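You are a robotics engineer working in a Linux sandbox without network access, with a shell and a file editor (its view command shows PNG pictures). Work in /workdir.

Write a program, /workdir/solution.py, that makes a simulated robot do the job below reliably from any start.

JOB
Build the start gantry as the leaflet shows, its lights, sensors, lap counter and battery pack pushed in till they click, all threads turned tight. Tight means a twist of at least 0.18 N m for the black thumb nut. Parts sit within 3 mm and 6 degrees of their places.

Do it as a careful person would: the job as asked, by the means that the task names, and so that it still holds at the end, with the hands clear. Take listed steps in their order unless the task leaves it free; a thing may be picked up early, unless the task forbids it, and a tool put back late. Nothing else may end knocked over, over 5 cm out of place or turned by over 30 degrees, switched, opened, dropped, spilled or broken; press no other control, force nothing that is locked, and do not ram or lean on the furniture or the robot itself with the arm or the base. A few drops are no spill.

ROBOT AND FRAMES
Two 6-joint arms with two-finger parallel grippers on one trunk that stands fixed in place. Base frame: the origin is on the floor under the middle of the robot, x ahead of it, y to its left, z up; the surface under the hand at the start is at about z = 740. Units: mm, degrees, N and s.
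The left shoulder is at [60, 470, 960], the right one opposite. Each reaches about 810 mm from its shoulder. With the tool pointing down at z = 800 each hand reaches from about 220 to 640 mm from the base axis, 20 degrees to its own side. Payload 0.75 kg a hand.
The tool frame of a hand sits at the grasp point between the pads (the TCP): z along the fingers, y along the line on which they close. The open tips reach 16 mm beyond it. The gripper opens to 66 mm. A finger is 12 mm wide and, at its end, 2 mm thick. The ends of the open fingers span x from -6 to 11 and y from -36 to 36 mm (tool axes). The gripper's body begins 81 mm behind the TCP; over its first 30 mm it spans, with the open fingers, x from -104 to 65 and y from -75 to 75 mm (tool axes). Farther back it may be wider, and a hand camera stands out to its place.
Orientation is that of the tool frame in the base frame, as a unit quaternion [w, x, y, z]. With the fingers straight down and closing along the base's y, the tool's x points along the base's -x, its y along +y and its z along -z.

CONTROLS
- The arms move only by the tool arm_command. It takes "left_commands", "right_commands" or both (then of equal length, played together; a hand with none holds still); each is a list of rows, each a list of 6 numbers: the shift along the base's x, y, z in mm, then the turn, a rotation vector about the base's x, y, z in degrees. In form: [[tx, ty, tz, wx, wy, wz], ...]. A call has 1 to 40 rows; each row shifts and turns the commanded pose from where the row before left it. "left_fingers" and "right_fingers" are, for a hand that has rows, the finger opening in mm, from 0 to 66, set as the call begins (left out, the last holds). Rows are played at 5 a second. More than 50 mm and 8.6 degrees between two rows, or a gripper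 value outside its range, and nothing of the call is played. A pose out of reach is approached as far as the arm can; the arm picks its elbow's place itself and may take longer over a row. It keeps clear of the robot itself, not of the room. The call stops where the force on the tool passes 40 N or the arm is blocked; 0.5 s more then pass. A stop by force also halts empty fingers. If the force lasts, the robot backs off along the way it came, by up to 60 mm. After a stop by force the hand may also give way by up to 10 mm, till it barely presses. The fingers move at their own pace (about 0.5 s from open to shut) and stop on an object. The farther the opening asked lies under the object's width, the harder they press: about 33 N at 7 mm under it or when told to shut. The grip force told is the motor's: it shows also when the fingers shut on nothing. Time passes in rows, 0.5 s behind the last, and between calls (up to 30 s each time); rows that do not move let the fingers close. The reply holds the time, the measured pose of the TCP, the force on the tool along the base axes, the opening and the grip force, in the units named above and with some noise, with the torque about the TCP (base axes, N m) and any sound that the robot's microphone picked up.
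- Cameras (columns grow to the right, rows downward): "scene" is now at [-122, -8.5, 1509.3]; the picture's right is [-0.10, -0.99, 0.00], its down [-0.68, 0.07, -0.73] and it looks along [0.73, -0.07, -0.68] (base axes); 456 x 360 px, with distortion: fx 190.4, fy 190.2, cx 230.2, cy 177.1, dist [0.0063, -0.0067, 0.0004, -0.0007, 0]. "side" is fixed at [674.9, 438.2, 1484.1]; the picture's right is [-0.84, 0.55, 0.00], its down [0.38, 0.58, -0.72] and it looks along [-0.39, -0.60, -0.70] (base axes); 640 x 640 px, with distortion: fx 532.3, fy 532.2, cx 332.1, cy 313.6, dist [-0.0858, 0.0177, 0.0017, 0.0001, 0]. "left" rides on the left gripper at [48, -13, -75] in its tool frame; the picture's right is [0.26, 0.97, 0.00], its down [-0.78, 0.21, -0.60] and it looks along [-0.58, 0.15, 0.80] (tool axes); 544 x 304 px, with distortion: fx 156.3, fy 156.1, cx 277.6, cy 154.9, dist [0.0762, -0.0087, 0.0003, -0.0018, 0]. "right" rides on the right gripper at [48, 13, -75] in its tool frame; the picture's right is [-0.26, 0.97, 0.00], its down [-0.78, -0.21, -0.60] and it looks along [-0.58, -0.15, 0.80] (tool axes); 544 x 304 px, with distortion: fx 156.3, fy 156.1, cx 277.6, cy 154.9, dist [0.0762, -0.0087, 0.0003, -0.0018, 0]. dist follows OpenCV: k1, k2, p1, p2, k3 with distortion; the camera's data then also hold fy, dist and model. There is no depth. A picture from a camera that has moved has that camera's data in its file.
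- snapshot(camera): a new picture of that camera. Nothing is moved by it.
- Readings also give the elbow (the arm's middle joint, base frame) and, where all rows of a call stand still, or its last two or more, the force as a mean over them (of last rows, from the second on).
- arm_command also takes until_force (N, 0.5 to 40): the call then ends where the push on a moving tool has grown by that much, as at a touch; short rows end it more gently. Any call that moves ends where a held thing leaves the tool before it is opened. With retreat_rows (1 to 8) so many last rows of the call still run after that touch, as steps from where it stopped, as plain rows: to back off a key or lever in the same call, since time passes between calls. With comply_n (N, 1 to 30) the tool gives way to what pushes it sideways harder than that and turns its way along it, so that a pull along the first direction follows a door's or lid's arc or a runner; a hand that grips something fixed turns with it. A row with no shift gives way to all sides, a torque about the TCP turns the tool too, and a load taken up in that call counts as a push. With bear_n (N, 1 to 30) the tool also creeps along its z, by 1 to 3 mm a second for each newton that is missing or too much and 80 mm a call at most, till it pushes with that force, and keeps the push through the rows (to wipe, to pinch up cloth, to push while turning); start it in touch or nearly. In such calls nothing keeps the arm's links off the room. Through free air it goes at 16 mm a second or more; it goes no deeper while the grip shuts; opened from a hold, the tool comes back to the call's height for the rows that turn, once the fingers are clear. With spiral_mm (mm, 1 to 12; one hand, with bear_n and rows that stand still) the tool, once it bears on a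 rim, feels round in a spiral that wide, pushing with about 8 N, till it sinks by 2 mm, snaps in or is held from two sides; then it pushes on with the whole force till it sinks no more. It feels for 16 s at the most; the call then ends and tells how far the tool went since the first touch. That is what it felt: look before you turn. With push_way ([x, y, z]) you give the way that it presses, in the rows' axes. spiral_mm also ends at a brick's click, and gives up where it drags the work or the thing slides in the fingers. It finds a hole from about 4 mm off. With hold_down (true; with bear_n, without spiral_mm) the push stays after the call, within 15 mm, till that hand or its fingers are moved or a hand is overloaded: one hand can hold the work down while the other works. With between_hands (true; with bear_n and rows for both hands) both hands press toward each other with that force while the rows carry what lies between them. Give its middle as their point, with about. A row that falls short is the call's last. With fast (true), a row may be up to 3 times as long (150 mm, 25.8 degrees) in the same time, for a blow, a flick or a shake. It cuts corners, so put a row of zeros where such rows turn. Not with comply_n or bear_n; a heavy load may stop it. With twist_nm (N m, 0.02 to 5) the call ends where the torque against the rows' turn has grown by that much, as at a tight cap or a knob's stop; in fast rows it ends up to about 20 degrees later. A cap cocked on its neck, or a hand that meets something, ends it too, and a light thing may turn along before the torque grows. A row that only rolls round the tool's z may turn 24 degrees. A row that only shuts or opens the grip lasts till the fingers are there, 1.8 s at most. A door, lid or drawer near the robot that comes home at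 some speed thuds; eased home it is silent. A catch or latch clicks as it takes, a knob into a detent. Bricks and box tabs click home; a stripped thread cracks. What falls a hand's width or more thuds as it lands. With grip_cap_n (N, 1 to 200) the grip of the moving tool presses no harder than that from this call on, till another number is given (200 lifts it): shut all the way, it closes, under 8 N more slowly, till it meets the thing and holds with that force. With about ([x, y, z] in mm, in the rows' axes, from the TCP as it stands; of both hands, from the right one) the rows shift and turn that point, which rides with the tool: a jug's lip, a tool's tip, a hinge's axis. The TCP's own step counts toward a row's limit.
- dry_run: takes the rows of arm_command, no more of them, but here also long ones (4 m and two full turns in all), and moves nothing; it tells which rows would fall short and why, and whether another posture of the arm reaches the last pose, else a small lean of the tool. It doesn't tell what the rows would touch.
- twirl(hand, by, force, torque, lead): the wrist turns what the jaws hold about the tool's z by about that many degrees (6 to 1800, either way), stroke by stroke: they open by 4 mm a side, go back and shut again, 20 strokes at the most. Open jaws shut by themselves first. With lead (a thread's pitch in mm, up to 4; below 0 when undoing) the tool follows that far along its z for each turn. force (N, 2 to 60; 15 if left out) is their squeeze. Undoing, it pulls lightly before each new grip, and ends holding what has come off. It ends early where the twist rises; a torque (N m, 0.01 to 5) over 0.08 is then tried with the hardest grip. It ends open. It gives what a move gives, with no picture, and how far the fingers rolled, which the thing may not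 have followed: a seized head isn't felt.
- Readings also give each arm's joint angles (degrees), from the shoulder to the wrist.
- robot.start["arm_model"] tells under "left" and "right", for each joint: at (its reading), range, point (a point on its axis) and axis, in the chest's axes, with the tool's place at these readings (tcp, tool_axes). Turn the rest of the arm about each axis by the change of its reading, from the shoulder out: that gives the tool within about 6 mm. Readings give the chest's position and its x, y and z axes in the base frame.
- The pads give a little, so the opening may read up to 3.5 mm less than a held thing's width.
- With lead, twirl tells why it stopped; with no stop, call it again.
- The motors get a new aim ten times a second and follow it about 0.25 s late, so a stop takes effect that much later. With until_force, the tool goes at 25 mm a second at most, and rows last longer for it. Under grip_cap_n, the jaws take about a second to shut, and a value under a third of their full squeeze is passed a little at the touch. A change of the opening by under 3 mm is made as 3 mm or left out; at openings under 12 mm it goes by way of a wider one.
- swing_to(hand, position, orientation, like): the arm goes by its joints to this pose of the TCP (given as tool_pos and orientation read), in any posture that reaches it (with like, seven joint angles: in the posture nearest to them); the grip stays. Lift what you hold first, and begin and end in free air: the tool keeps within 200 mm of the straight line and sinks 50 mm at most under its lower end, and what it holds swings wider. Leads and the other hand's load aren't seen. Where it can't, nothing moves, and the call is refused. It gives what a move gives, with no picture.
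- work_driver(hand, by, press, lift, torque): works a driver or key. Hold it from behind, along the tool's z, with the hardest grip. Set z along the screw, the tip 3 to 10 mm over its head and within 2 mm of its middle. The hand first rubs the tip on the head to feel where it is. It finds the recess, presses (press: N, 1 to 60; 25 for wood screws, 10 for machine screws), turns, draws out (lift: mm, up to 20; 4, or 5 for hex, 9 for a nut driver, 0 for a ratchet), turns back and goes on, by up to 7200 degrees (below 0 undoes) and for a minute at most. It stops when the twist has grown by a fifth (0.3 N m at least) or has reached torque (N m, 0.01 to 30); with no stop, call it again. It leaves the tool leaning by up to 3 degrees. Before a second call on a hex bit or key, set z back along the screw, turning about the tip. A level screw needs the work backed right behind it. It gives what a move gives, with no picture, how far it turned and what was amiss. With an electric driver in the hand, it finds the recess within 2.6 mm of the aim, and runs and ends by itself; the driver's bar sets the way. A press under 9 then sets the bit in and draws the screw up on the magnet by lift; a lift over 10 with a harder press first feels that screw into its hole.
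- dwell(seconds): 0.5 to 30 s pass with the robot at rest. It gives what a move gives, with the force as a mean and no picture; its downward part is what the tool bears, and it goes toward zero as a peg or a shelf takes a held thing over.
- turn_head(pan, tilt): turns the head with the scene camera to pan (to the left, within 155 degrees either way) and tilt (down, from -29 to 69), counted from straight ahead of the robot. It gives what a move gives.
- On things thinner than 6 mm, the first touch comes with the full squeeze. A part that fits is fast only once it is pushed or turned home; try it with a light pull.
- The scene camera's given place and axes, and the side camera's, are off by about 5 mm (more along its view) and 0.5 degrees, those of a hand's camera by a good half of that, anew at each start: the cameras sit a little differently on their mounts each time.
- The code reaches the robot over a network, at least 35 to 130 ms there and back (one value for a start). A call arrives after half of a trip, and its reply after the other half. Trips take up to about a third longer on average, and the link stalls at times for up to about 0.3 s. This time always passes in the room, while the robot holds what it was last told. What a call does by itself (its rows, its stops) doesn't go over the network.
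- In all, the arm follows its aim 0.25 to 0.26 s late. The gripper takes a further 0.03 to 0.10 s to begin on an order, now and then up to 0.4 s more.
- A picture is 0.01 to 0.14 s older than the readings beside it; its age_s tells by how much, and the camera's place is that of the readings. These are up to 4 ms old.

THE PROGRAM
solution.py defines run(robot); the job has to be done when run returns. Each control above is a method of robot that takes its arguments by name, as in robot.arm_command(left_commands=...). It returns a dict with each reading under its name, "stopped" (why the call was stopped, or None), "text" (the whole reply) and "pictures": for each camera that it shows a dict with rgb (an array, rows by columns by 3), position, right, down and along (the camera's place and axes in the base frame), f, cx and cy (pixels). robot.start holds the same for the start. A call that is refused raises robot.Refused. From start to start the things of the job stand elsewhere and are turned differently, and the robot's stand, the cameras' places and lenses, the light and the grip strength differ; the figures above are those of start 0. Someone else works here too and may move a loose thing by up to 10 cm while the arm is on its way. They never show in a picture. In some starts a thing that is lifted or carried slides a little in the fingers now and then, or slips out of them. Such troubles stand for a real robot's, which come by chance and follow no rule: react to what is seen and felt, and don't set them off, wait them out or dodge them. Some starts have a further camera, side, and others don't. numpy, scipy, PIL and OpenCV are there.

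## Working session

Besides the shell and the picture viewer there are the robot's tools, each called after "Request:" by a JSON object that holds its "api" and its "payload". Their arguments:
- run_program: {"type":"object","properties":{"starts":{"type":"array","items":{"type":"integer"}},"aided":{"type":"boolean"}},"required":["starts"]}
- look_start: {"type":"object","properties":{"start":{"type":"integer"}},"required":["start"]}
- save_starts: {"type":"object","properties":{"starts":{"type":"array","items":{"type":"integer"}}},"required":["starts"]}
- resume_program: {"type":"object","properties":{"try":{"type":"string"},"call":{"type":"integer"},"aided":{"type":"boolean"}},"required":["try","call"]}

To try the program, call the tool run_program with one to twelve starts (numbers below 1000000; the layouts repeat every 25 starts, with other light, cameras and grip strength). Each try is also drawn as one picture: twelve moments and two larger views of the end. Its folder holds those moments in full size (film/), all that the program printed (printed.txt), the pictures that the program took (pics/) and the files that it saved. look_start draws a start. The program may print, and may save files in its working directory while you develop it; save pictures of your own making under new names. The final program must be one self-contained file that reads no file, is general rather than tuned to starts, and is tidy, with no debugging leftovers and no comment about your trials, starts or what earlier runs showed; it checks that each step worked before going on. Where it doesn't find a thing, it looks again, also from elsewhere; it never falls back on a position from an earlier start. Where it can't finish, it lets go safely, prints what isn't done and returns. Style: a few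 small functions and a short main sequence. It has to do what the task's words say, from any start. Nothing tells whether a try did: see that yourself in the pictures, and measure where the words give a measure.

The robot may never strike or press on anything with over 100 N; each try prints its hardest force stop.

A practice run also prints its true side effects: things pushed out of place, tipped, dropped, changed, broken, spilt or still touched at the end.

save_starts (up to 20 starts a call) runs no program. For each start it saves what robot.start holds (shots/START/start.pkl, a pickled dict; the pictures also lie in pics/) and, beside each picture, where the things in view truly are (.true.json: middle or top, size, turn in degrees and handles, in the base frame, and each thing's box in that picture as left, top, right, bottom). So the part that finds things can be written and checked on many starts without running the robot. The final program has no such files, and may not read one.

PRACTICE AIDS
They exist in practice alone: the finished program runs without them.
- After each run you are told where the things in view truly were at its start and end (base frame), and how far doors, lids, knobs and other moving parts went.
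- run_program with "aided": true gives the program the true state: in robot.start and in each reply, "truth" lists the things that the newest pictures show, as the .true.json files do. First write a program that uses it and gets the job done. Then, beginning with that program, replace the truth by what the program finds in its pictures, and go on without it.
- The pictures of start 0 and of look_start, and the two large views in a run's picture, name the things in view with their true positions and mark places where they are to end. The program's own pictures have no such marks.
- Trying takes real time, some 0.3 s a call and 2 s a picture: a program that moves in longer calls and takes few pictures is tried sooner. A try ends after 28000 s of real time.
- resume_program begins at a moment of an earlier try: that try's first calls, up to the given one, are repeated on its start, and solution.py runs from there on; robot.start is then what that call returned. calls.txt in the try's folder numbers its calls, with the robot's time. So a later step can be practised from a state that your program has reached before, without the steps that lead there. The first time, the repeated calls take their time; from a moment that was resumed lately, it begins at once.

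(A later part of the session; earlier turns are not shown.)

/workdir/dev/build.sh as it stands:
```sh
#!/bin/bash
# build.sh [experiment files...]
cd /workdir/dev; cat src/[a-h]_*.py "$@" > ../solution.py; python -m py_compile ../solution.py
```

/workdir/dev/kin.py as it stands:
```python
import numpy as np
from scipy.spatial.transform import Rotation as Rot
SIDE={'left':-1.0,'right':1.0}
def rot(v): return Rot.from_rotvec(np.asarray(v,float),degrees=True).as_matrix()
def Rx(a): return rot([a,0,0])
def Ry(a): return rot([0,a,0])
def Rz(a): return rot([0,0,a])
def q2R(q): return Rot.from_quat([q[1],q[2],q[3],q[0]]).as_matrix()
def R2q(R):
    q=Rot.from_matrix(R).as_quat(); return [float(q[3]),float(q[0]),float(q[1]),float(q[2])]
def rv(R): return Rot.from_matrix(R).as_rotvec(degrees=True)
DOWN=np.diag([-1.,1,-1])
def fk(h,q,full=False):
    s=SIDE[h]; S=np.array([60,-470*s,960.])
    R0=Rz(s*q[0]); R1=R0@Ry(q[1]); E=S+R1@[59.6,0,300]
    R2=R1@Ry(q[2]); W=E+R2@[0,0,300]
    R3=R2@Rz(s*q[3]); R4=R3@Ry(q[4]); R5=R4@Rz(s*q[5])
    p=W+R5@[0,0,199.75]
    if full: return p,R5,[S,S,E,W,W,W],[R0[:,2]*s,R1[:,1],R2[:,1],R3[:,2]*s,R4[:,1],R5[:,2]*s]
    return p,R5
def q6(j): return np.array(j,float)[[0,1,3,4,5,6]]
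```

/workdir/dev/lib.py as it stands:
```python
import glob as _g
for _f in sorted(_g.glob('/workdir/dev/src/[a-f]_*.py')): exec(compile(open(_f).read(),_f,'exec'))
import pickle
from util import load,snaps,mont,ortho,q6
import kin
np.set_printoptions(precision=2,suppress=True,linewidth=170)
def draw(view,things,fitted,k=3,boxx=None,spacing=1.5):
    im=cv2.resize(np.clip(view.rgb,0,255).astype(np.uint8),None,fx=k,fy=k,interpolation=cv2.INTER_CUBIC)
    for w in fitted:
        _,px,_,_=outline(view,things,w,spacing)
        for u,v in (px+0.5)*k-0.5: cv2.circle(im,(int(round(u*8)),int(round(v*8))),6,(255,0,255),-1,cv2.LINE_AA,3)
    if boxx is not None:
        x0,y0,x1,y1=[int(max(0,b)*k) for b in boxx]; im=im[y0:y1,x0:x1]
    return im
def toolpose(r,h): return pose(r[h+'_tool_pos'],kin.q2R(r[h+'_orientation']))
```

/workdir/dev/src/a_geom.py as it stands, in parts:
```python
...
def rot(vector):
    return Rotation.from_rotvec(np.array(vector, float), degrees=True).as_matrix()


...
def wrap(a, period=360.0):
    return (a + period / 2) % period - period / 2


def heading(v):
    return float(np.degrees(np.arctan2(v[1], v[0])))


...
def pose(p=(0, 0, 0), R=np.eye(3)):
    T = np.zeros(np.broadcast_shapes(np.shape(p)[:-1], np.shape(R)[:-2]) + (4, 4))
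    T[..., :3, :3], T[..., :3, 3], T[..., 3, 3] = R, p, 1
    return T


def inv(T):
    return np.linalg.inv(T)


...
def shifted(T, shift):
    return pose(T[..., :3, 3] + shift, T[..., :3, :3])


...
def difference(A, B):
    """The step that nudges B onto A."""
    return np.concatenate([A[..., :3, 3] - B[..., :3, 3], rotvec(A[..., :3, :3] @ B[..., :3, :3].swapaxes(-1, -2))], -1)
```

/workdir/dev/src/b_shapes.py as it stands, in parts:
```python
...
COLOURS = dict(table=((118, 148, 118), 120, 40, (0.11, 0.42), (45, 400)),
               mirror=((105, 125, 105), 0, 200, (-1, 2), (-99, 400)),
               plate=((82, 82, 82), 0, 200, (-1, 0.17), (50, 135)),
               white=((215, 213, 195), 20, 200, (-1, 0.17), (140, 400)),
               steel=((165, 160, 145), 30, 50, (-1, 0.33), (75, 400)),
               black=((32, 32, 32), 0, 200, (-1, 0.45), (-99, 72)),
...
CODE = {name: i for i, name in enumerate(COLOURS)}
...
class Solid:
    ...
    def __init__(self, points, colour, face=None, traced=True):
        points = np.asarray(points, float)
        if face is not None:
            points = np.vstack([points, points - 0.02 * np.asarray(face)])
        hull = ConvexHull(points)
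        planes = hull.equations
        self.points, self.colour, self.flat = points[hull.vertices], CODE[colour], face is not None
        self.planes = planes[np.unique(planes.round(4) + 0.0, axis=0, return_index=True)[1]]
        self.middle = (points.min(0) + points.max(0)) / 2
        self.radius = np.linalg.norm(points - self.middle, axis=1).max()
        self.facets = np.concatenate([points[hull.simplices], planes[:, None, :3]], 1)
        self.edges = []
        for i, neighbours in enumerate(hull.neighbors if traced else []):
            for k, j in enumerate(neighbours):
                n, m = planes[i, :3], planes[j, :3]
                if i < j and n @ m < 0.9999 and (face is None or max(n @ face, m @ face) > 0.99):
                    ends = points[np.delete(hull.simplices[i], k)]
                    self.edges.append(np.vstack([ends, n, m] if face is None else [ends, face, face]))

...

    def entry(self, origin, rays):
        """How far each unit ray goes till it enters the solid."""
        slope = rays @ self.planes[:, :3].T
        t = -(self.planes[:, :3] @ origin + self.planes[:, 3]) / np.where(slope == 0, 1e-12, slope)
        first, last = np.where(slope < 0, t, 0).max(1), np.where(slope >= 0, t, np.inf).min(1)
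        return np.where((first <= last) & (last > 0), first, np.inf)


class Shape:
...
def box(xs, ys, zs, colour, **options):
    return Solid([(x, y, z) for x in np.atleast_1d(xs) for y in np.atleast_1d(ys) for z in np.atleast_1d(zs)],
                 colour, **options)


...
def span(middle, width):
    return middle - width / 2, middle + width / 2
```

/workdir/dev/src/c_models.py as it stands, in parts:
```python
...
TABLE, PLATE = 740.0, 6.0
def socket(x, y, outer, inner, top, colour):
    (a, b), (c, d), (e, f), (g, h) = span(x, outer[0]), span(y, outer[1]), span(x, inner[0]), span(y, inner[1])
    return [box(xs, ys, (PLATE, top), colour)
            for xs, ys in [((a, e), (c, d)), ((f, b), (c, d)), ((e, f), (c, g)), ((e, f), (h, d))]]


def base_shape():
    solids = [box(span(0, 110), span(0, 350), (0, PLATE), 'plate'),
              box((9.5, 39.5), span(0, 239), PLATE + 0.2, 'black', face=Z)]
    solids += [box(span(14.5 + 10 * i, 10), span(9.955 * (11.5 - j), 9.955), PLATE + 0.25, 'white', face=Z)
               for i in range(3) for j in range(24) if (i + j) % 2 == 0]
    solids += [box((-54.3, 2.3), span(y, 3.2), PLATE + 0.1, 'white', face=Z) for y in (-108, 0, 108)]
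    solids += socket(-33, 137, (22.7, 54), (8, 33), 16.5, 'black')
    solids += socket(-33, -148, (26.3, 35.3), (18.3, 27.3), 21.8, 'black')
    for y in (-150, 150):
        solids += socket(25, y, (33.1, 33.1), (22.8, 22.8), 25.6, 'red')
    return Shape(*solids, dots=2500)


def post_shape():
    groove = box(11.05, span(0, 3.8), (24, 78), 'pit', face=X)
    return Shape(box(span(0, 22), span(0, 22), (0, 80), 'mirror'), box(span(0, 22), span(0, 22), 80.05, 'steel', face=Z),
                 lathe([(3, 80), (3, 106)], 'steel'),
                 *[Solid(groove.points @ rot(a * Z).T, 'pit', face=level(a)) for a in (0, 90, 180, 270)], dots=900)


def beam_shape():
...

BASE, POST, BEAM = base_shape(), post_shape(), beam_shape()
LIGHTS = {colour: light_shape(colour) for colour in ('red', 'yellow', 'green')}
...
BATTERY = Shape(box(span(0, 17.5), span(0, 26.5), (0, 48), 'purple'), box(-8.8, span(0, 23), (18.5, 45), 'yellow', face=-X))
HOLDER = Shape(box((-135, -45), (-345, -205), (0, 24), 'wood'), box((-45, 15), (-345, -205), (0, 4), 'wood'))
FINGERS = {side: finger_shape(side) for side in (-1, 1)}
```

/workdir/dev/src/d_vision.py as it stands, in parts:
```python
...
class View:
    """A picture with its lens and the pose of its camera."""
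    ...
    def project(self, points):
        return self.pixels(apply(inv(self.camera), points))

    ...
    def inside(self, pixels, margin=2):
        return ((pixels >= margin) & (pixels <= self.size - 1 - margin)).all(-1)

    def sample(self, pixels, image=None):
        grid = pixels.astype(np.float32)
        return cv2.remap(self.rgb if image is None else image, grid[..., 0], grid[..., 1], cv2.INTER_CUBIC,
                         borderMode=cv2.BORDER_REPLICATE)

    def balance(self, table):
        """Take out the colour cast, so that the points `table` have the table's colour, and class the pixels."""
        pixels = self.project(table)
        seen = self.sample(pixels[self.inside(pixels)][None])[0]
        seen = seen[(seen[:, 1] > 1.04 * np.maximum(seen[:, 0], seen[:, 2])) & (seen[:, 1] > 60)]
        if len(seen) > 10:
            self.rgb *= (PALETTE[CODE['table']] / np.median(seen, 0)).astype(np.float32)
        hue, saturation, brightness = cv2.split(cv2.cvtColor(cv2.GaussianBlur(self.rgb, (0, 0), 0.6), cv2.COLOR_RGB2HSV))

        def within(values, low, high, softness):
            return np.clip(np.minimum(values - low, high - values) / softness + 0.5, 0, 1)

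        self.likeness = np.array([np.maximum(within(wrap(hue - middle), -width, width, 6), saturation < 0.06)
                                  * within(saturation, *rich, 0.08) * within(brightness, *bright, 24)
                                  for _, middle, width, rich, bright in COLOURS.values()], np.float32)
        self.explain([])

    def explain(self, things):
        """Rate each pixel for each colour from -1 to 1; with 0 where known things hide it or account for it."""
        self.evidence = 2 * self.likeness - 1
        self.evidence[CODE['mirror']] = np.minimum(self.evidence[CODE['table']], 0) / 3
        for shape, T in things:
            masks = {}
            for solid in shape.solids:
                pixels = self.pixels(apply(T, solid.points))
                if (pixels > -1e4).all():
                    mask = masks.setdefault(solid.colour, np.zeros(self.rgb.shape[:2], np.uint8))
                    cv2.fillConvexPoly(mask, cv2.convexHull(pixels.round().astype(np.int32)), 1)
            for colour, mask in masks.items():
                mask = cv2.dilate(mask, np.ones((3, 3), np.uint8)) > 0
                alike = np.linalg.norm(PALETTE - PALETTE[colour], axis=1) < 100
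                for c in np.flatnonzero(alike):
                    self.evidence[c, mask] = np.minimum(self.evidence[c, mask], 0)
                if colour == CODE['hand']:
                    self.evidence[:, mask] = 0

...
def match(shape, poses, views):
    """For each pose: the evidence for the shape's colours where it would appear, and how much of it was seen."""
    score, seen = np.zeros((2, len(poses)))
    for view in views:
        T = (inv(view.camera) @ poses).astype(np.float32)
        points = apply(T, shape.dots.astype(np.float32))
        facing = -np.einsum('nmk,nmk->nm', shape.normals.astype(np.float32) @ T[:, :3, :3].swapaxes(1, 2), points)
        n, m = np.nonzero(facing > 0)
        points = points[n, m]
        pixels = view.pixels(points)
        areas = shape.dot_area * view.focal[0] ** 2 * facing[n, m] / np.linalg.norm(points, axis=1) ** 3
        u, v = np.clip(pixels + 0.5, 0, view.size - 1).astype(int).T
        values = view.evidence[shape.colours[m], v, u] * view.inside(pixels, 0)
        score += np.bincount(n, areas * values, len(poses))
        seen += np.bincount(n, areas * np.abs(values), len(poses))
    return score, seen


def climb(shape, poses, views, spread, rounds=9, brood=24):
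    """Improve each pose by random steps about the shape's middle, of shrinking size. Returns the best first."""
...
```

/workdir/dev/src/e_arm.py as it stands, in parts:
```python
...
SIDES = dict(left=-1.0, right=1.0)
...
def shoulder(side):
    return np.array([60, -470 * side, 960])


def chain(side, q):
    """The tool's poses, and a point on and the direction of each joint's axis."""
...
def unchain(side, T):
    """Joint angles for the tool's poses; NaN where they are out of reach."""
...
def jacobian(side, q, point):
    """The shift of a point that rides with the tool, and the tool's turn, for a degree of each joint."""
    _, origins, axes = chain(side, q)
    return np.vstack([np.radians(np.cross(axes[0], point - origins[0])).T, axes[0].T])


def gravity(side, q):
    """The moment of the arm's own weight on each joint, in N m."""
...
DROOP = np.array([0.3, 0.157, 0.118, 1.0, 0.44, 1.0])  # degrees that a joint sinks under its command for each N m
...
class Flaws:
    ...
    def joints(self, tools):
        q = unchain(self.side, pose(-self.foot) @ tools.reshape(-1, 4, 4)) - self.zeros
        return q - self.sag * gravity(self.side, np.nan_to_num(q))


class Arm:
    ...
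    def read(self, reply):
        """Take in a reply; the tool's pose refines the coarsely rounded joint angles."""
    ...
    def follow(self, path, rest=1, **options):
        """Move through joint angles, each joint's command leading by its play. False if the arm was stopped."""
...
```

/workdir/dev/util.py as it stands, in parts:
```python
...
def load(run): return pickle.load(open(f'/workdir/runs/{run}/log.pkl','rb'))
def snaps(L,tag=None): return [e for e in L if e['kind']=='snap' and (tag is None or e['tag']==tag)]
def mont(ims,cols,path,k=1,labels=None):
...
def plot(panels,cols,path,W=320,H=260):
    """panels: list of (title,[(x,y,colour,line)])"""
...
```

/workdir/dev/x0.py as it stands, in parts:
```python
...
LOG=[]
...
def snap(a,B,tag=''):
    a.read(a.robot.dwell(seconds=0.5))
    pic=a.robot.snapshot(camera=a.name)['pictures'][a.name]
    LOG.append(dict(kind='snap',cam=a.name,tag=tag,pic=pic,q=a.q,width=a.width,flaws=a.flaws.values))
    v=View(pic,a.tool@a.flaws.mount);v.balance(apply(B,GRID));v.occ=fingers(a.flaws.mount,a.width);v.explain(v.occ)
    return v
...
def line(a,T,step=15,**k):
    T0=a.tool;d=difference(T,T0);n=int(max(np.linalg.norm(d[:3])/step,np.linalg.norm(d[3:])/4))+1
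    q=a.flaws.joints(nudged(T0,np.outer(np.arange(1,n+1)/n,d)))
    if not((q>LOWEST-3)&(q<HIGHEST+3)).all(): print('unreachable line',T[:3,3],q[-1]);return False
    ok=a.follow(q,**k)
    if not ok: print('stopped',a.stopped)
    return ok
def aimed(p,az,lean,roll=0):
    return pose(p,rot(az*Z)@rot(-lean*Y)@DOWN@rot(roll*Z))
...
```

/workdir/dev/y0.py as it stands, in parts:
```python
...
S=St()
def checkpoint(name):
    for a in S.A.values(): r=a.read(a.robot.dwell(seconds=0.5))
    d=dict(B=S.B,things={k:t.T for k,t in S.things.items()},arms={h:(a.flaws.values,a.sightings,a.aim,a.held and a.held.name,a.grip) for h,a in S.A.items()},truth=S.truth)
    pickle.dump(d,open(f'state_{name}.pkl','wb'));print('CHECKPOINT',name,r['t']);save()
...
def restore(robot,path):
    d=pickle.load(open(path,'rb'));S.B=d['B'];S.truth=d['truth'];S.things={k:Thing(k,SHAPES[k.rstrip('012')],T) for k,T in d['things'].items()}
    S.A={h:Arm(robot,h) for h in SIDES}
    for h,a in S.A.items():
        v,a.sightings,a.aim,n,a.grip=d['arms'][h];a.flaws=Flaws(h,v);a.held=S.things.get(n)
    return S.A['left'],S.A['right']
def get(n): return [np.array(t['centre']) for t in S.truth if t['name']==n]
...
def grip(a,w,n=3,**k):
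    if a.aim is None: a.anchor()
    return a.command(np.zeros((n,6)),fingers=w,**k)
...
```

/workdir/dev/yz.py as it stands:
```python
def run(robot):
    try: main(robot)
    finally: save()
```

```bash
cd /workdir/dev; grep -n "540\.\|539\." ../runs/016_start43/calls.txt; cat > y4.py <<'E'
def main(robot):
    l,r=restore(robot,'/workdir/runs/016_start43/state_run_down.pkl');a=l;a.aim=None
    bias=pose([1.2,-0.2,0.5]);c=S.B[:3,3]+[25,150,0];az=heading(c-shoulder(a.side));z=122.5
    def tool(yaw,z):
        P=aimed(c+z*Z,az+yaw,0);return inv(bias)@shifted(P,-2*P[:3,0])
    def turn(y0,y1,step=8,**k):
        n=int(abs(y1-y0)/step)+1
        return a.follow(a.flaws.joints(np.array([tool(y,z) for y in np.linspace(y0,y1,n+1)[1:]])),**k)
    now=lambda:wrap(heading(-a.tool[:3,0])-az)
    yaw=0;total=0
    for i in range(4):
        grip(a,36,2);turn(yaw,130)
        rr=grip(a,0,6,grip_cap_n=200);m0=rr['left_moment'][2];yaw=130
        while yaw>-125:
            ok=turn(yaw,yaw-20,step=4,twist_nm=0.25);yaw-=20;e=LOG[-1]
            print(i,yaw,'now %.1f'%now(),'stop',a.stopped,'F',a.force,'M',e['M'],'w',a.width)
            if not ok or abs(e['M'][2])>0.3: break
        else: continue
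        break
    checkpoint('seated');yaw=now()
    for k in range(12):
        turn(yaw,yaw-2,step=1);yaw-=2;e=LOG[-1];print('  tight %.1f %.1f'%(yaw,now()),e['M'],a.force)
        if abs(e['M'][2])>0.8: break
    grip(a,40,3);line(a,shifted(a.tool,50*Z))
E
./build.sh x0.py y0.py y4.py yz.py
```

```text
277:277 539.1 s dwell
278:278 540.2 s dwell
```

Request:
{"api": "resume_program", "payload": {"try": "016_start43", "call": 278, "aided": true}}

```text
start 43: the program ran to its end; ended at 587 s after 27 calls; force stops 0; side effects: none; picture: runs/017_start43/film.png
truly, at the start (base frame, mm): gantry beam middle [343.0, -59.0, 748.0], turned -90.0 degrees; gantry post middle [295.0, 47.0, 793.0], turned -119.0 degrees; gantry post middle [401.0, 182.0, 793.0], turned -103.0 degrees; black thumb nut middle [584.0, 148.0, 747.0], turned -108.0 degrees; black thumb nut middle [475.0, 268.0, 747.0], turned 168.0 degrees; lane sensor middle [249.0, -452.0, 750.0], turned -110.0 degrees; lane sensor middle [455.0, -441.0, 750.0], turned 107.0 degrees; red start light middle [281.0, -326.0, 752.0], turned 175.0 degrees; yellow start light middle [402.0, -481.0, 752.0], turned -94.0 degrees; green start light middle [373.0, -429.0, 752.0], turned -119.0 degrees; lap counter middle [481.0, -333.0, 751.0], turned -49.0 degrees; battery pack middle [267.0, -202.0, 749.0], turned 129.0 degrees; start line base middle [435.0, -65.0, 753.0], turned -90.0 degrees; leaflet middle [629.0, -255.0, 873.0], turned -90.0 degrees
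truly, at the end (base frame, mm): gantry beam middle [459.0, -65.0, 834.0], turned -90.0 degrees; gantry post middle [460.0, -215.0, 799.0], turned -180.0 degrees; gantry post middle [460.0, 85.0, 799.0], turned -92.0 degrees; black thumb nut middle [584.0, 148.0, 747.0], turned -108.0 degrees; black thumb nut middle [460.0, 85.0, 849.0], turned 119.0 degrees; lane sensor middle [249.0, -452.0, 750.0], turned -110.0 degrees; lane sensor middle [455.0, -441.0, 750.0], turned 107.0 degrees; red start light middle [281.0, -326.0, 752.0], turned 175.0 degrees; yellow start light middle [402.0, -481.0, 752.0], turned -94.0 degrees; green start light middle [373.0, -429.0, 752.0], turned -119.0 degrees; lap counter middle [481.0, -333.0, 751.0], turned -49.0 degrees; battery pack middle [267.0, -202.0, 749.0], turned 129.0 degrees; start line base middle [435.0, -65.0, 753.0], turned -90.0 degrees; leaflet middle [629.0, -255.0, 873.0], turned -90.0 degrees
0 110 now 110.2 stop None F [-4.1  3.4  2.1] M [0.24 0.21 0.02] w 24.4
0 90 now 90.7 stop None F [-5.8  4.4  0.8] M [0.08 0.15 0.06] w 24.4
0 70 now 70.0 stop None F [ 2.5 -1.6  3.4] M [ 0.29  0.26 -0.01] w 24.1
0 50 now 50.5 stop None F [-0.5 -0.6  1. ] M [0.09 0.13 0.06] w 24.1
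0 30 now 30.9 stop None F [ 5.1 -6.2 -0.4] M [0.21 0.08 0.09] w 24.1
0 10 now 11.3 stop None F [ 7.  -7.6 -0.5] M [ 0.24 -0.02  0.23] w 24.1
0 -10 now -7.8 stop None F [ 1.1 -2.  -0.7] M [0.17 0.17 0.34] w 24.8
CHECKPOINT seated 566.9
  tight -10.1 -8.5 [0.08 0.25 0.21] [ 4.5 -4.2 -0.6]
  tight -12.1 -9.7 [0.01 0.01 0.31] [ 1.5 -1.7 -0.1]
  tight -14.1 -11.9 [0.15 0.28 0.31] [10.2 -9.   3.2]
  tight -16.1 -14.0 [0.15 0.2  0.33] [ 6.8 -6.7  0.8]
  tight -18.1 -16.4 [0.13 0.23 0.25] [ 7.2 -6.7  1.1]
  tight -20.1 -18.6 [0.19 0.2  0.26] [ 6.  -5.5  0.3]
  tight -22.1 -20.6 [0.15 0.23 0.16] [ 7.2 -6.4  2.4]
  tight -24.1 -22.9 [-0.1  -0.21  0.18] [-4.4  4.3 -0.2]
  tight -26.1 -25.2 [0.13 0.21 0.1 ] [ 6.9 -6.5  1.4]
  tight -28.1 -27.5 [-0.06 -0.18  0.07] [-0.1 -0.7  0.7]
  tight -30.1 -29.2 [-0.04 -0.21  0.11] [ 3.8 -4.3 -0.4]
  tight -32.1 -31.0 [-0.09 -0.23  0.14] [0.3 0.7 0.4]
```

```bash
cd /workdir/dev; grep -n "566\.\|565\." ../runs/017_start43/calls.txt; cat > y4.py <<'E'
def main(robot):
    l,r=restore(robot,'/workdir/runs/017_start43/state_seated.pkl');a=l;a.aim=None
    bias=pose([1.2,-0.2,0.5]);c=S.B[:3,3]+[25,150,0];az=heading(c-shoulder(a.side))
    def tool(yaw):
        P=aimed(c+z*Z,az+yaw,0);return inv(bias)@shifted(P,-x*P[:3,0])
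    def turn(y0,y1,step=8,**k):
        n=int(abs(y1-y0)/step)+1
        return a.follow(a.flaws.joints(np.array([tool(y) for y in np.linspace(y0,y1,n+1)[1:]])),**k)
    now=lambda:wrap(heading(-a.tool[:3,0])-az)
    for x,z in ((2,122.5),(5,122.5),(5,120),(0,120),(7,120)):
        grip(a,38,2);turn(now(),40)
        rr=grip(a,0,5);yaw=40;out=[]
        for k in range(14):
            turn(yaw,yaw-6,step=2);yaw-=6;e=LOG[-1];out.append((e['M'][2],a.width))
        print(x,z,rr['left_grip_force'],(bias@a.tool)[:3,3]-c,'\n',np.array(out).T)
        if x==2:
            grip(a,50,2);snap(a,S.B,'nut')
    grip(a,40,3);line(a,shifted(a.tool,50*Z))
E
./build.sh x0.py y0.py y4.py yz.py
```

```text
290:290 565.8 s dwell
291:291 566.9 s dwell
```

Request:
{"api": "resume_program", "payload": {"try": "017_start43", "call": 291, "aided": true}}

```text
start 43: the program ran to its end; ended at 719 s after 93 calls; force stops 0; side effects: none; picture: runs/018_start43/film.png
truly, at the start (base frame, mm): gantry beam middle [343.0, -59.0, 748.0], turned -90.0 degrees; gantry post middle [295.0, 47.0, 793.0], turned -119.0 degrees; gantry post middle [401.0, 182.0, 793.0], turned -103.0 degrees; black thumb nut middle [584.0, 148.0, 747.0], turned -108.0 degrees; black thumb nut middle [475.0, 268.0, 747.0], turned 168.0 degrees; lane sensor middle [249.0, -452.0, 750.0], turned -110.0 degrees; lane sensor middle [455.0, -441.0, 750.0], turned 107.0 degrees; red start light middle [281.0, -326.0, 752.0], turned 175.0 degrees; yellow start light middle [402.0, -481.0, 752.0], turned -94.0 degrees; green start light middle [373.0, -429.0, 752.0], turned -119.0 degrees; lap counter middle [481.0, -333.0, 751.0], turned -49.0 degrees; battery pack middle [267.0, -202.0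, 749.0], turned 129.0 degrees; start line base middle [435.0, -65.0, 753.0], turned -90.0 degrees; leaflet middle [629.0, -255.0, 873.0], turned -90.0 degrees
truly, at the end (base frame, mm): gantry beam middle [475.0, -74.0, 834.0], turned -95.0 degrees; gantry post middle [462.0, -223.0, 799.0], turned 175.0 degrees; gantry post middle [489.0, 76.0, 799.0], turned -97.0 degrees; black thumb nut middle [584.0, 148.0, 747.0], turned -108.0 degrees; black thumb nut middle [489.0, 76.0, 849.0], turned 111.0 degrees; lane sensor middle [249.0, -452.0, 750.0], turned -110.0 degrees; lane sensor middle [455.0, -441.0, 750.0], turned 107.0 degrees; red start light middle [281.0, -326.0, 752.0], turned 175.0 degrees; yellow start light middle [402.0, -481.0, 752.0], turned -94.0 degrees; green start light middle [373.0, -429.0, 752.0], turned -119.0 degrees; lap counter middle [481.0, -333.0, 751.0], turned -49.0 degrees; battery pack middle [267.0, -202.0, 749.0], turned 129.0 degrees; start line base middle [451.0, -71.0, 753.0], turned -95.0 degrees; leaflet middle [629.0, -255.0, 873.0], turned -90.0 degrees
      || stopped in row 5 (left hand): the held thing left the tool; the commanded pose is now the measured one
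2 122.5 32.9 [ 12.03  14.09 121.8 ] 
 [[ 0.06  0.27  0.39  0.36  0.2   0.23  0.32  0.13  0.17  0.17  0.25 -0.03  0.06  0.04]
 [24.4  24.1  24.4  24.4  24.4  24.1  23.8  23.4  22.4  21.8  21.4   0.    0.    0.  ]]
      || stopped in row 1 (left hand): the held thing left the tool; the commanded pose is now the measured one
5 122.5 33.4 [  8.54   9.19 124.69] 
 [[ 0.17 -0.09  0.21 -0.18  0.08 -0.15  0.    0.    0.09  0.09  0.06  0.03  0.09  0.03]
 [21.8  17.2  16.5  12.9  11.2   7.3   4.6   0.    0.    0.    0.    0.    0.    0.  ]]
5 120 25.7 [  1.25  -3.57 120.31] 
 [[ 0.01  0.03  0.   -0.01  0.02  0.03  0.01  0.01  0.01 -0.02  0.04  0.01  0.01  0.01]
 [ 0.    0.    0.    0.    0.    0.    0.    0.    0.    0.    0.    0.    0.    0.  ]]
0 120 25.5 [ -0.14   0.21 120.28] 
 [[0.01 0.03 0.02 0.02 0.04 0.04 0.04 0.02 0.03 0.02 0.04 0.   0.08 0.03]
 [0.   0.   0.   0.   0.   0.   0.   0.   0.   0.   0.   0.   0.   0.  ]]
7 120 25.6 [  1.17  -5.31 119.29] 
 [[ 0.02  0.01 -0.01  0.03  0.01  0.    0.01  0.    0.04  0.04  0.02  0.    0.02  0.03]
 [ 0.    0.    0.    0.    0.    0.    0.    0.    0.    0.    0.    0.    0.    0.  ]]
```

```bash
cd /workdir/dev; python - <<'E'
from lib import *
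L=load('018_start43')
for e in L[:22]:
    if e['kind']=='cmd':
        T=chain(-1,e['q'])[0][0];A=e['aim']
        print(e['t'],e['n'],T[:3,3],'yaw %.1f'%heading(-T[:3,0]),'aim-d',None if A is None else difference(A,T),e['F'],e['M'],e['w'])
mont([e['pic']['rgb'] for e in snaps(L)],1,'../v/a.png',k=2)
E
```

```text
568.9 2 [461.14  83.22 862.54] yaw -52.5 aim-d [ 2.68 -2.96 15.29 -1.31 -1.2  -0.2 ] [-0.9  0.6 -0.1] [-0.06  0.03 -0.04] 37.6
571.1 8 [460.96  84.41 861.12] yaw -4.7 aim-d [ 3.54 -2.66 22.64 -1.63 -1.61  0.38] [ 6.4 -7.  -2.5] [-0.06  0.04  0.  ] 37.6
573.0 5 [460.34  84.38 861.67] yaw -4.4 aim-d [ 4.17 -2.64 22.1  -1.61 -1.75  0.13] [ 0.4 -2.3 -0.6] [-0.02 -0.25 -0.06] 24.8
574.6 5 [460.35  84.31 861.78] yaw -9.9 aim-d [ 4.22 -2.88 15.48 -1.13 -1.37 -0.56] [-1.   0.2 -0.3] [-0.03  0.06  0.06] 24.4
576.2 5 [460.95  83.94 861.74] yaw -14.6 aim-d [ 3.56 -2.73 15.54 -1.3  -1.47 -1.77] [-0.3 -0.5  0.4] [0.04 0.02 0.27] 24.1
577.8 5 [460.83  84.12 861.85] yaw -19.8 aim-d [ 3.6  -3.12 15.44 -1.32 -1.55 -2.58] [-11.3   8.5   0. ] [-0.11 -0.2   0.39] 24.4
579.4 5 [460.24  84.4  861.98] yaw -26.0 aim-d [ 4.09 -3.61 15.32 -1.42 -1.73 -2.39] [-10.3   9.4   0.9] [-0.15 -0.1   0.36] 24.4
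581.1 5 [461.41  85.25 861.75] yaw -32.9 aim-d [ 2.8  -4.66 15.55 -1.42 -1.62 -1.55] [ 4.2 -3.6  3.1] [0.16 0.28 0.2 ] 24.4
582.7 5 [461.69  86.55 861.69] yaw -38.7 aim-d [ 2.39 -6.13 15.62 -1.48 -1.61 -1.7 ] [ 3.  -2.2  1.5] [0.   0.2  0.23] 24.1
584.3 5 [461.63  87.07 861.56] yaw -43.8 aim-d [ 2.28 -6.83 15.74 -1.56 -1.73 -2.56] [-0.3  1.5  1.2] [-0.08  0.14  0.32] 23.8
585.9 5 [461.92  88.65 861.3 ] yaw -51.1 aim-d [ 1.82 -8.56 16.   -1.82 -1.93 -1.29] [-5.6  4.7  1. ] [-0.13  0.07  0.13] 23.4
587.6 5 [461.97  89.84 861.39] yaw -56.9 aim-d [ 1.59 -9.88 15.91 -2.03 -2.02 -1.53] [-4.9  7.9  0.2] [ 0.06 -0.01  0.17] 22.4
589.2 5 [463.15  91.07 861.48] yaw -62.5 aim-d [  0.21 -11.22  15.81  -2.03  -2.01  -1.89] [-10.   10.3   0.7] [-0.09 -0.08  0.17] 21.8
590.8 5 [464.23  92.05 861.49] yaw -68.0 aim-d [ -1.08 -12.3   15.78  -1.99  -2.    -2.38] [-1.5  4.2  1.9] [0.1  0.06 0.25] 21.4
593.0 5 [470.88  99.02 861.01] yaw -74.8 aim-d [ -7.95 -19.34  16.25  -2.13  -1.67  -1.59] [ 0.1  0.6 -0.4] [-0.07 -0.15 -0.03] 0.0
595.5 5 [471.65  98.56 861.13] yaw -80.7 aim-d [ -8.94 -18.92  16.11  -2.09  -1.39  -1.69] [1.5 4.9 0.6] [ 0.03 -0.03  0.06] 0.0
597.1 5 [471.67  98.67 861.22] yaw -86.4 aim-d [ -9.18 -19.06  16.01  -2.11  -1.37  -2.02] [ 7.6 -1.2  1.5] [0.18 0.13 0.04] 0.0
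598.3 2 [458.26  82.51 861.1 ] yaw -88.5 aim-d [ 4.22 -2.9  16.12 -1.43 -1.48  0.15] [ 0.4 -0.6 -0.6] [0.08 0.11 0.  ] 50.2
600.9 2 [460.29  83.49 862.4 ] yaw -88.4 aim-d [ 2.2  -3.88 14.83 -1.41 -1.32 -0.02] [-6.2  6.6 -2.7] [-0.19 -0.11  0.  ] 38.0
604.0 12 [463.6   84.59 861.54] yaw -4.9 aim-d [ 4.6  -2.33 22.4  -1.81 -1.84  0.64] [ 12.2 -11.5  -0.7] [ 0.19  0.1  -0.04] 38.0
605.8 5 [461.45  81.8  862.19] yaw -5.0 aim-d [ 6.74  0.45 21.76 -1.57 -1.84  0.83] [  8.1 -10.5   0. ] [ 0.18  0.12 -0.04] 22.4
```

View /workdir/v/a.png

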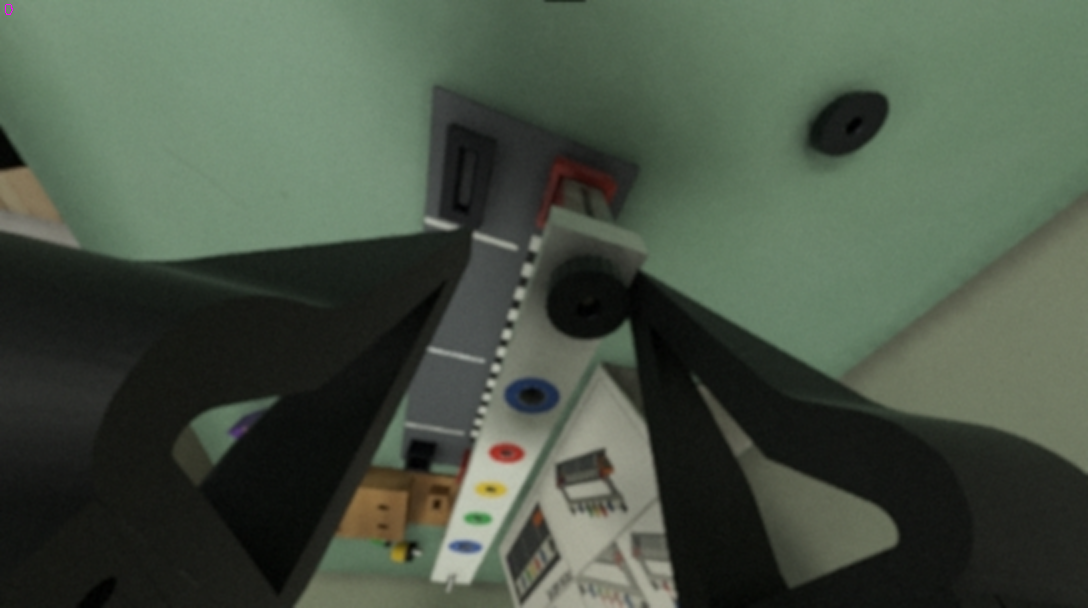

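```bash
cd /workdir/dev; cat > t25.py <<'E'
from lib import *
import glob
rows=[]
for run in ('012_start1','012_start26','013_start1','014_start43','016_start43','017_start43','018_start43','011_start18','011_start43'):
    try: L=load(run)
    except Exception as ex: continue
    for e in L:
        if e['kind']=='cmd' and e.get('aim') is not None and not e['stop'] and 'M' in e:
            s=SIDES[e['arm']];qc=unchain(s,e['aim'][None])[0];T=chain(s,e['q'])[0][0]
            J=jacobian(s,e['q'],T[:3,3]);tau=np.degrees(J[:3]).T@e['F']/1000+J[3:].T@e['M']
            rows.append(np.r_[qc-e['q'],tau,gravity(s,e['q'])[0]])
R=np.array(rows);R=R[np.isfinite(R).all(1)];print(len(R))
for j in range(6):
    A=np.c_[R[:,6+j],R[:,12+j],np.ones(len(R))];y=R[:,j]
    f=least_squares(lambda x:A@x-y,np.zeros(3),loss='soft_l1',f_scale=0.1)
    print(j+1,f.x.round(3),'res',np.median(np.abs(f.fun)).round(3),'tau range',np.percentile(R[:,6+j],[1,10,90,99]),'g',np.percentile(R[:,12+j],[1,99]))
from util import plot
plot([('j%d'%(j+1),[(R[:,6+j],R[:,j]+DROOP[j]*R[:,12+j],(0,0,255),False)]) for j in range(6)],3,'../v/a.png',W=400,H=320)
E
python t25.py
```

```text
1594
1 [-0.12 -0.    0.02] res 0.104 tau range [-1.41 -0.5   0.46  1.54] g [0. 0.]
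2 [-0.28 -0.19  0.36] res 0.394 tau range [-10.15  -1.13   1.49   2.46] g [3.21 8.71]
3 [-0.17 -0.06 -0.23] res 0.183 tau range [-3.86 -2.12  2.01  3.29] g [1.64 3.6 ]
4 [-0.09 -0.92  0.03] res 0.116 tau range [-0.57 -0.24  0.24  0.6 ] g [-0.25  0.33]
5 [-0.01 -0.51 -0.06] res 0.16 tau range [-3.16 -1.52  1.2   2.75] g [-0.43  0.35]
6 [-3.99 -7.41  0.11] res 0.2 tau range [-0.08 -0.05  0.05  0.18] g [-0.    0.01]
```

View /workdir/v/a.png

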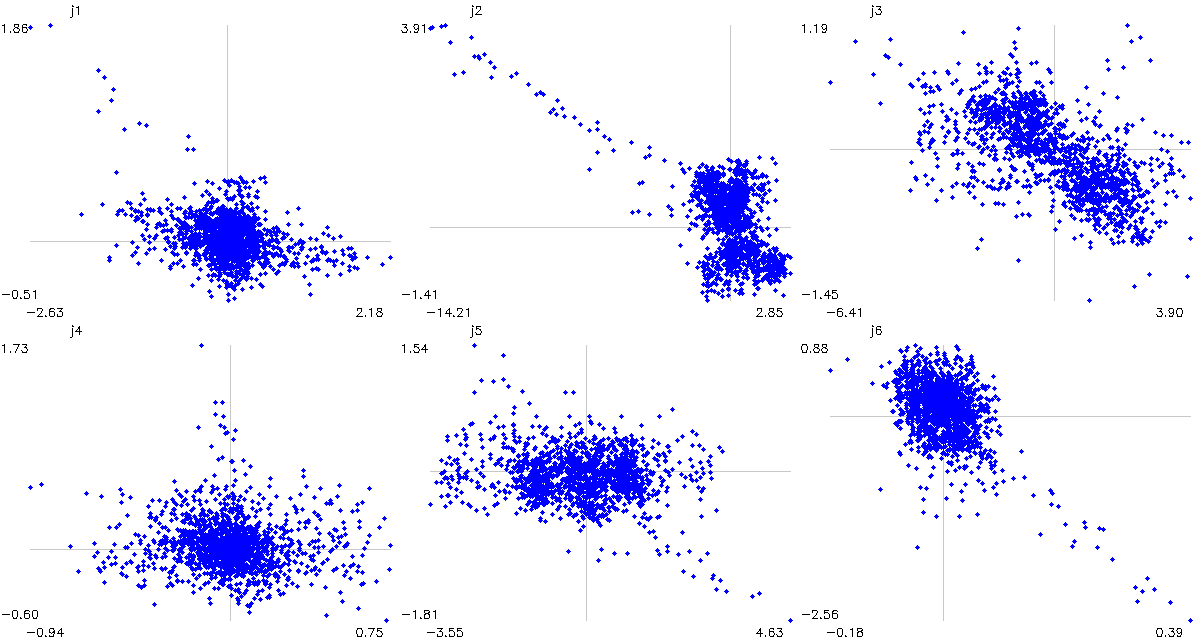

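```bash
cd /workdir/dev; python - <<'E'
s=open('src/b_shapes.py').read()
s=s.replace('''        self.radius = np.linalg.norm(points - self.middle, axis=1).max()
        self.facets''','''        self.radius = np.linalg.norm(points - self.middle, axis=1).max()
        self.half, self.round = points.max(0) - self.middle, len(points) > 40
        self.facets''')
s=s.replace('''    def entry(self''','''    def distance(self, points):
        """How far points lie outside the box or the upright cylinder round the solid."""
        offsets = np.abs(points - self.middle)
        if self.round:
            offsets[:, :2] = np.hypot(offsets[:, :1], offsets[:, 1:2]) * [1, 0] - [0, 1e3]
        offsets -= self.half
        return np.linalg.norm(np.maximum(offsets, 0), axis=1) + np.minimum(offsets.max(1), 0)

    def entry(self''')
open('src/b_shapes.py','w').write(s)
s=open('src/d_vision.py').read()
s=s.replace('''        self.likeness = np.array([np.maximum(within(wrap(hue - middle), -width, width, 6), saturation < 0.06)
                                  * within(saturation, *rich, 0.08) * within(brightness, *bright, 24)
                                  for _, middle, width, rich, bright in COLOURS.values()], np.float32)
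''','''        self.likeness = np.array([200 * np.maximum(within(wrap(hue - middle), -width, width, 6), saturation < 0.06)
                                  * within(saturation, *rich, 0.08) * within(brightness, *bright, 24) - 100
                                  for _, middle, width, rich, bright in COLOURS.values()], np.int8)
        self.likeness[CODE['mirror']] = np.minimum(self.likeness[CODE['table']], 0) // 3
''')
s=s.replace('''from -1 to 1; with 0''','''from -100 to 100; with 0''')
s=s.replace('''        self.evidence = 2 * self.likeness - 1
        self.evidence[CODE['mirror']] = np.minimum(self.evidence[CODE['table']], 0) / 3
''','''        self.evidence = self.likeness.copy()
''')
s=s.replace("values = view.evidence[shape.colours[m], v, u] * view.inside(pixels, 0)","values = 0.01 * view.evidence[shape.colours[m], v, u] * view.inside(pixels, 0)")
open('src/d_vision.py','w').write(s)
E
cat > t26.py <<'E'
from lib import *
ims=[]
for s in (0,3,7,11,16,19):
    st=pickle.load(open(f'/workdir/shots/{s}/start.pkl','rb'));v=View(st['pictures']['scene'])
    G=np.stack(np.meshgrid(np.arange(900,150,-4.),np.arange(520,-760,-4.),[740.],indexing='ij'),-1)[:,:,0]
    v.balance(G[75:160:3,55:240:3].reshape(-1,3));px=v.project(G)
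    ims.append(np.clip(v.sample(px),0,255).astype(np.uint8))
    ev=lambda c:np.clip(v.sample(px,v.evidence[CODE[c]].astype(np.float32))*2.5,0,255)
    ims.append(np.dstack([ev('white'),ev('table'),ev('plate')]).astype(np.uint8))
mont(ims,4,'../v/a.png',k=1)
E
python t26.py
```

```text
(no output)
```

View /workdir/v/a.png

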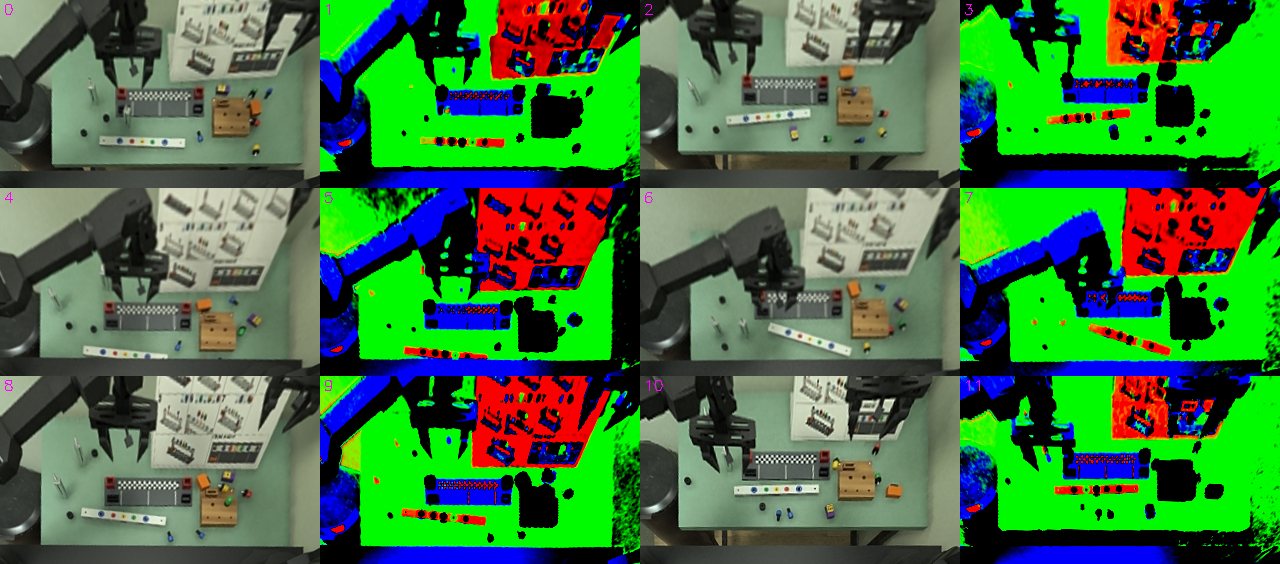

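```bash
cd /workdir/dev; python - <<'E'
s=open('src/c_models.py').read()
a=s.index('def base_shape');b=s.index('def post_shape')
s=s[:a]+'''def base_shape(squares):
    solids = [box(span(0, 110), span(0, 350), (0, PLATE), 'plate'),
              box((9.5, 39.5), span(0, 239), PLATE + 0.2, 'black' if squares else 'mirror', face=Z)]
    solids += [box(span(14.5 + 10 * i, 10), span(9.955 * (11.5 - j), 9.955), PLATE + 0.25, 'white', face=Z)
               for i in range(3) for j in range(24) if squares and (i + j) % 2 == 0]
    solids += [box((-54.3, 2.3), span(y, 3.2), PLATE + 0.1, 'white', face=Z) for y in (-108, 0, 108)]
    solids += socket(-33, 137, (22.7, 54), (8, 33), 16.5, 'black')
    solids += socket(-33, -148, (26.3, 35.3), (18.3, 27.3), 21.8, 'black')
    for y in (-150, 150):
        solids += socket(25, y, (33.1, 33.1), (22.8, 22.8), 25.6, 'red')
    return Shape(*solids, dots=1200)


'''+s[b:]
s=s.replace("BASE, POST, BEAM = base_shape(), post_shape(), beam_shape()","BASE, BLURRED_BASE, POST, BEAM = base_shape(True), base_shape(False), post_shape(), beam_shape()")
s=s.replace("HOLDER = Shape(box((-135, -45), (-345, -205), (0, 24), 'wood'), box((-45, 15), (-345, -205), (0, 4), 'wood'))",
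'''HOLDER = Shape(box((-75, 15), span(0, 140), (0, 24), 'wood'), box((15, 75), span(0, 140), (0, 6), 'wood'))
EASEL = pose(R=rot(27 * Y))
LEAFLET = Shape(box((0, 3), span(0, 420), (0, 297), 'white'))
LEAFLET_FOOT = Shape(box(0, span(0, 420), (0, 120), 'white', face=-X), box(0, span(0, 420), (-25, 0), 'table', face=-X),
                     *[box(0, span(y, 30), (0, 120), 'table', face=-X) for y in (-225, 225)], dots=1500)''')
open('src/c_models.py','w').write(s)
E
cat > t27.py <<'E'
from lib import *
import json,time
def grid(xs, ys, zs):
    return np.stack(np.meshgrid(xs, ys, zs, indexing='ij'), -1)
def spot(shape, view, places, R=np.eye(3)):
    poses = pose(places.reshape(-1, 3), R)
    return climb(shape, poses[np.argsort(-match(shape, poses, [view])[0])[:3]], [view], [8, 8, 0, 0, 0, 3], rounds=12)[0]
for s in range(25):
    st=pickle.load(open(f'/workdir/shots/{s}/start.pkl','rb'));v=View(st['pictures']['scene']);t0=time.time()
    tr={t['name']:t for t in json.load(open(sorted(_g.glob(f'/workdir/shots/{s}/pics/*scene.true.json'))[0]))} if (_g:=__import__('glob')) else 0
    G=grid(np.arange(150,950,5),np.arange(-850,650,5),TABLE)[:,:,0]
    v.balance(G[20:90:3,80:230:3].reshape(-1,3))
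    r,g,b=cv2.split(v.sample(v.project(G)))
    m=cv2.morphologyEx(np.uint8((g>1.17*r)&(g>1.1*b)),cv2.MORPH_OPEN,np.ones((3,3)))
    _,lab,stats,_=cv2.connectedComponentsWithStats(m);P=G[lab==1+stats[1:,4].argmax()]
    lo,hi=np.percentile(P,[0.2,99.8],axis=0)
    places=G[::4,::4];places=places[((places>=lo)&(places<=hi)).all(-1)]
    B=spot(BLURRED_BASE,v,places);L=spot(LEAFLET_FOOT,v,places,EASEL[:3,:3]);H=spot(HOLDER,v,places)
    b=np.array(tr['start line base']['centre']);l=tr.get('leaflet')
    print(s,(lo-b)[:2],(hi-b)[:2],'base',(B[:3,3]-b)[:2].round(),round(heading(B[:3,0]),1),'leaf',(L[:3,3]-l['centre'])[:2].round(),round(heading(L[:3,1])-90-l['yaw']-90,1),'holder',(H[:3,3]-B[:3,3])[:2].round(),round(heading(H[:3,0])),'%.1fs'%(time.time()-t0))
E
python t27.py
```

```text
Traceback (most recent call last):
  File "/workdir/dev/t27.py", line 10, in <module>
    tr={t['name']:t for t in json.load(open(sorted(_g.glob(f'/workdir/shots/{s}/pics/*scene.true.json'))[0]))} if (_g:=__import__('glob')) else 0
        ~^^^^^^^^
TypeError: string indices must be integers, not 'str'
```

```bash
cd /workdir/dev; cat >> util.py <<'E'
def truth(s):
    import json,glob
    out=[]
    for f in sorted(glob.glob(f'/workdir/shots/{s%25}/pics/*.true.json')):
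        d=json.load(open(f))
        for t in (d if isinstance(d,list) else d['things']):
            if not any(t['name']==o['name'] and t['centre']==o['centre'] for o in out): out.append(t)
    return out
E
sed -i 's/^    tr=.*/    tr={t["name"]:t for t in __import__("util").truth(s)}/' t27.py; python t27.py
```

```text
0 [-250. -575.] [293.84 435.  ] base [5. 0.] -0.6 leaf [-84.   9.] -1.2 holder [ -54. -287.] -4 1.9s
1 [-210. -560.] [300. 435.] base [6. 2.] -0.3 leaf [-87.   5.] -0.2 holder [ -56. -273.] -6 1.6s
2 [-205. -560.] [305. 435.] base [-281.  -29.] 0.0 leaf [-85.   3.] 0.7 holder [ 230. -241.] -5 1.4s
3 [-250. -555.] [300. 440.] base [3. 7.] 0.6 leaf [-89.  15.] -1.0 holder [ -62. -273.] -5 1.7s
4 [-225. -575.] [285. 425.] base [-293.  146.] -1.1 leaf [-100.   -3.] -4.0 holder [ 227. -436.] -3 1.3s
5 [-220. -575.] [275. 425.] base [-4. -6.] -0.5 leaf [ 16. -13.] -4.2 holder [ -57. -282.] -5 1.4s
6 [-220. -565.] [315. 440.] base [0. 6.] -0.3 leaf [-87.   1.] 0.3 holder [ -59. -283.] 0 1.6s
7 [-170. -570.] [281.06 430.  ] base [-1. -2.] 0.0 leaf [ 15. -48.] -4.6 holder [ -58. -274.] 0 1.3s
8 [-250. -550.] [300. 440.] base [4. 9.] -0.2 leaf [33. 12.] -6.3 holder [ -51. -273.] -4 1.5s
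9 [-215. -225.] [285. 430.] base [-5.  2.] -0.1 leaf [-103.   15.] -2.4 holder [ -59. -266.] 5 1.1s
10 [-215. -565.] [285. 430.] base [ 4. -1.] -0.1 leaf [24. -1.] -2.1 holder [ -56. -280.] -5 1.5s
11 [-220. -570.] [280.  95.] base [-1.  4.] 0.5 leaf [-85.   8.] -2.8 holder [ -57. -286.] -5 1.1s
12 [-225. -555.] [275. 440.] base [-312.   53.] -0.4 leaf [ 13. -13.] -7.7 holder [ 248. -317.] -8 1.5s
13 [-220. -570.] [305. 440.] base [2. 3.] -2.0 leaf [138.  -6.] 18.4 holder [ -60. -280.] -3 1.4s
14 [-250. -560.] [295. 435.] base [3. 1.] -0.5 leaf [-91.  -4.] 0.6 holder [ -63. -272.] 3 1.2s
15 [-200. -290.] [310. 425.] base [11. -3.] 0.3 leaf [-80.  -7.] 0.9 holder [ -58. -275.] 3 1.0s
16 [-215. -570.] [298.04 425.  ] base [ 1. -6.] -0.5 leaf [-92.  -8.] 0.8 holder [ -56. -276.] -3 1.6s
17 [-210.   -219.65] [230. 430.] base [ 7. -1.] 0.1 leaf [19. -4.] 1.1 holder [ -63. -267.] 2 1.1s
18 [-215. -550.] [290. 445.] base [-4. 10.] 0.6 leaf [-98.   9.] 2.0 holder [ -57. -277.] -3 1.6s
19 [-250. -565.] [305. 435.] base [5. 4.] -0.6 leaf [-95.  20.] -7.1 holder [ -54. -277.] -1 1.8s
20 [-235. -585.] [335. 440.] base [26. -2.] -0.1 leaf [-68.   4.] -2.1 holder [ -62. -280.] 1 1.7s
21 [-215. -325.] [290. 430.] base [-3. -5.] 0.2 leaf [ 13. -47.] -3.3 holder [ -57. -279.] 0 1.3s
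22 [-255. -565.] [300. 440.] base [-0.  2.] 0.2 leaf [-91.  -3.] 1.4 holder [ -58. -283.] 2 1.4s
23 [-210. -565.] [300. 440.] base [11.  7.] 0.7 leaf [-77.  -0.] 1.5 holder [ -56. -283.] -3 1.5s
24 [-215. -570.] [305. 430.] base [ 3. -1.] -0.1 leaf [-90.  -2.] 1.6 holder [ -59. -274.] -2 1.3s
```

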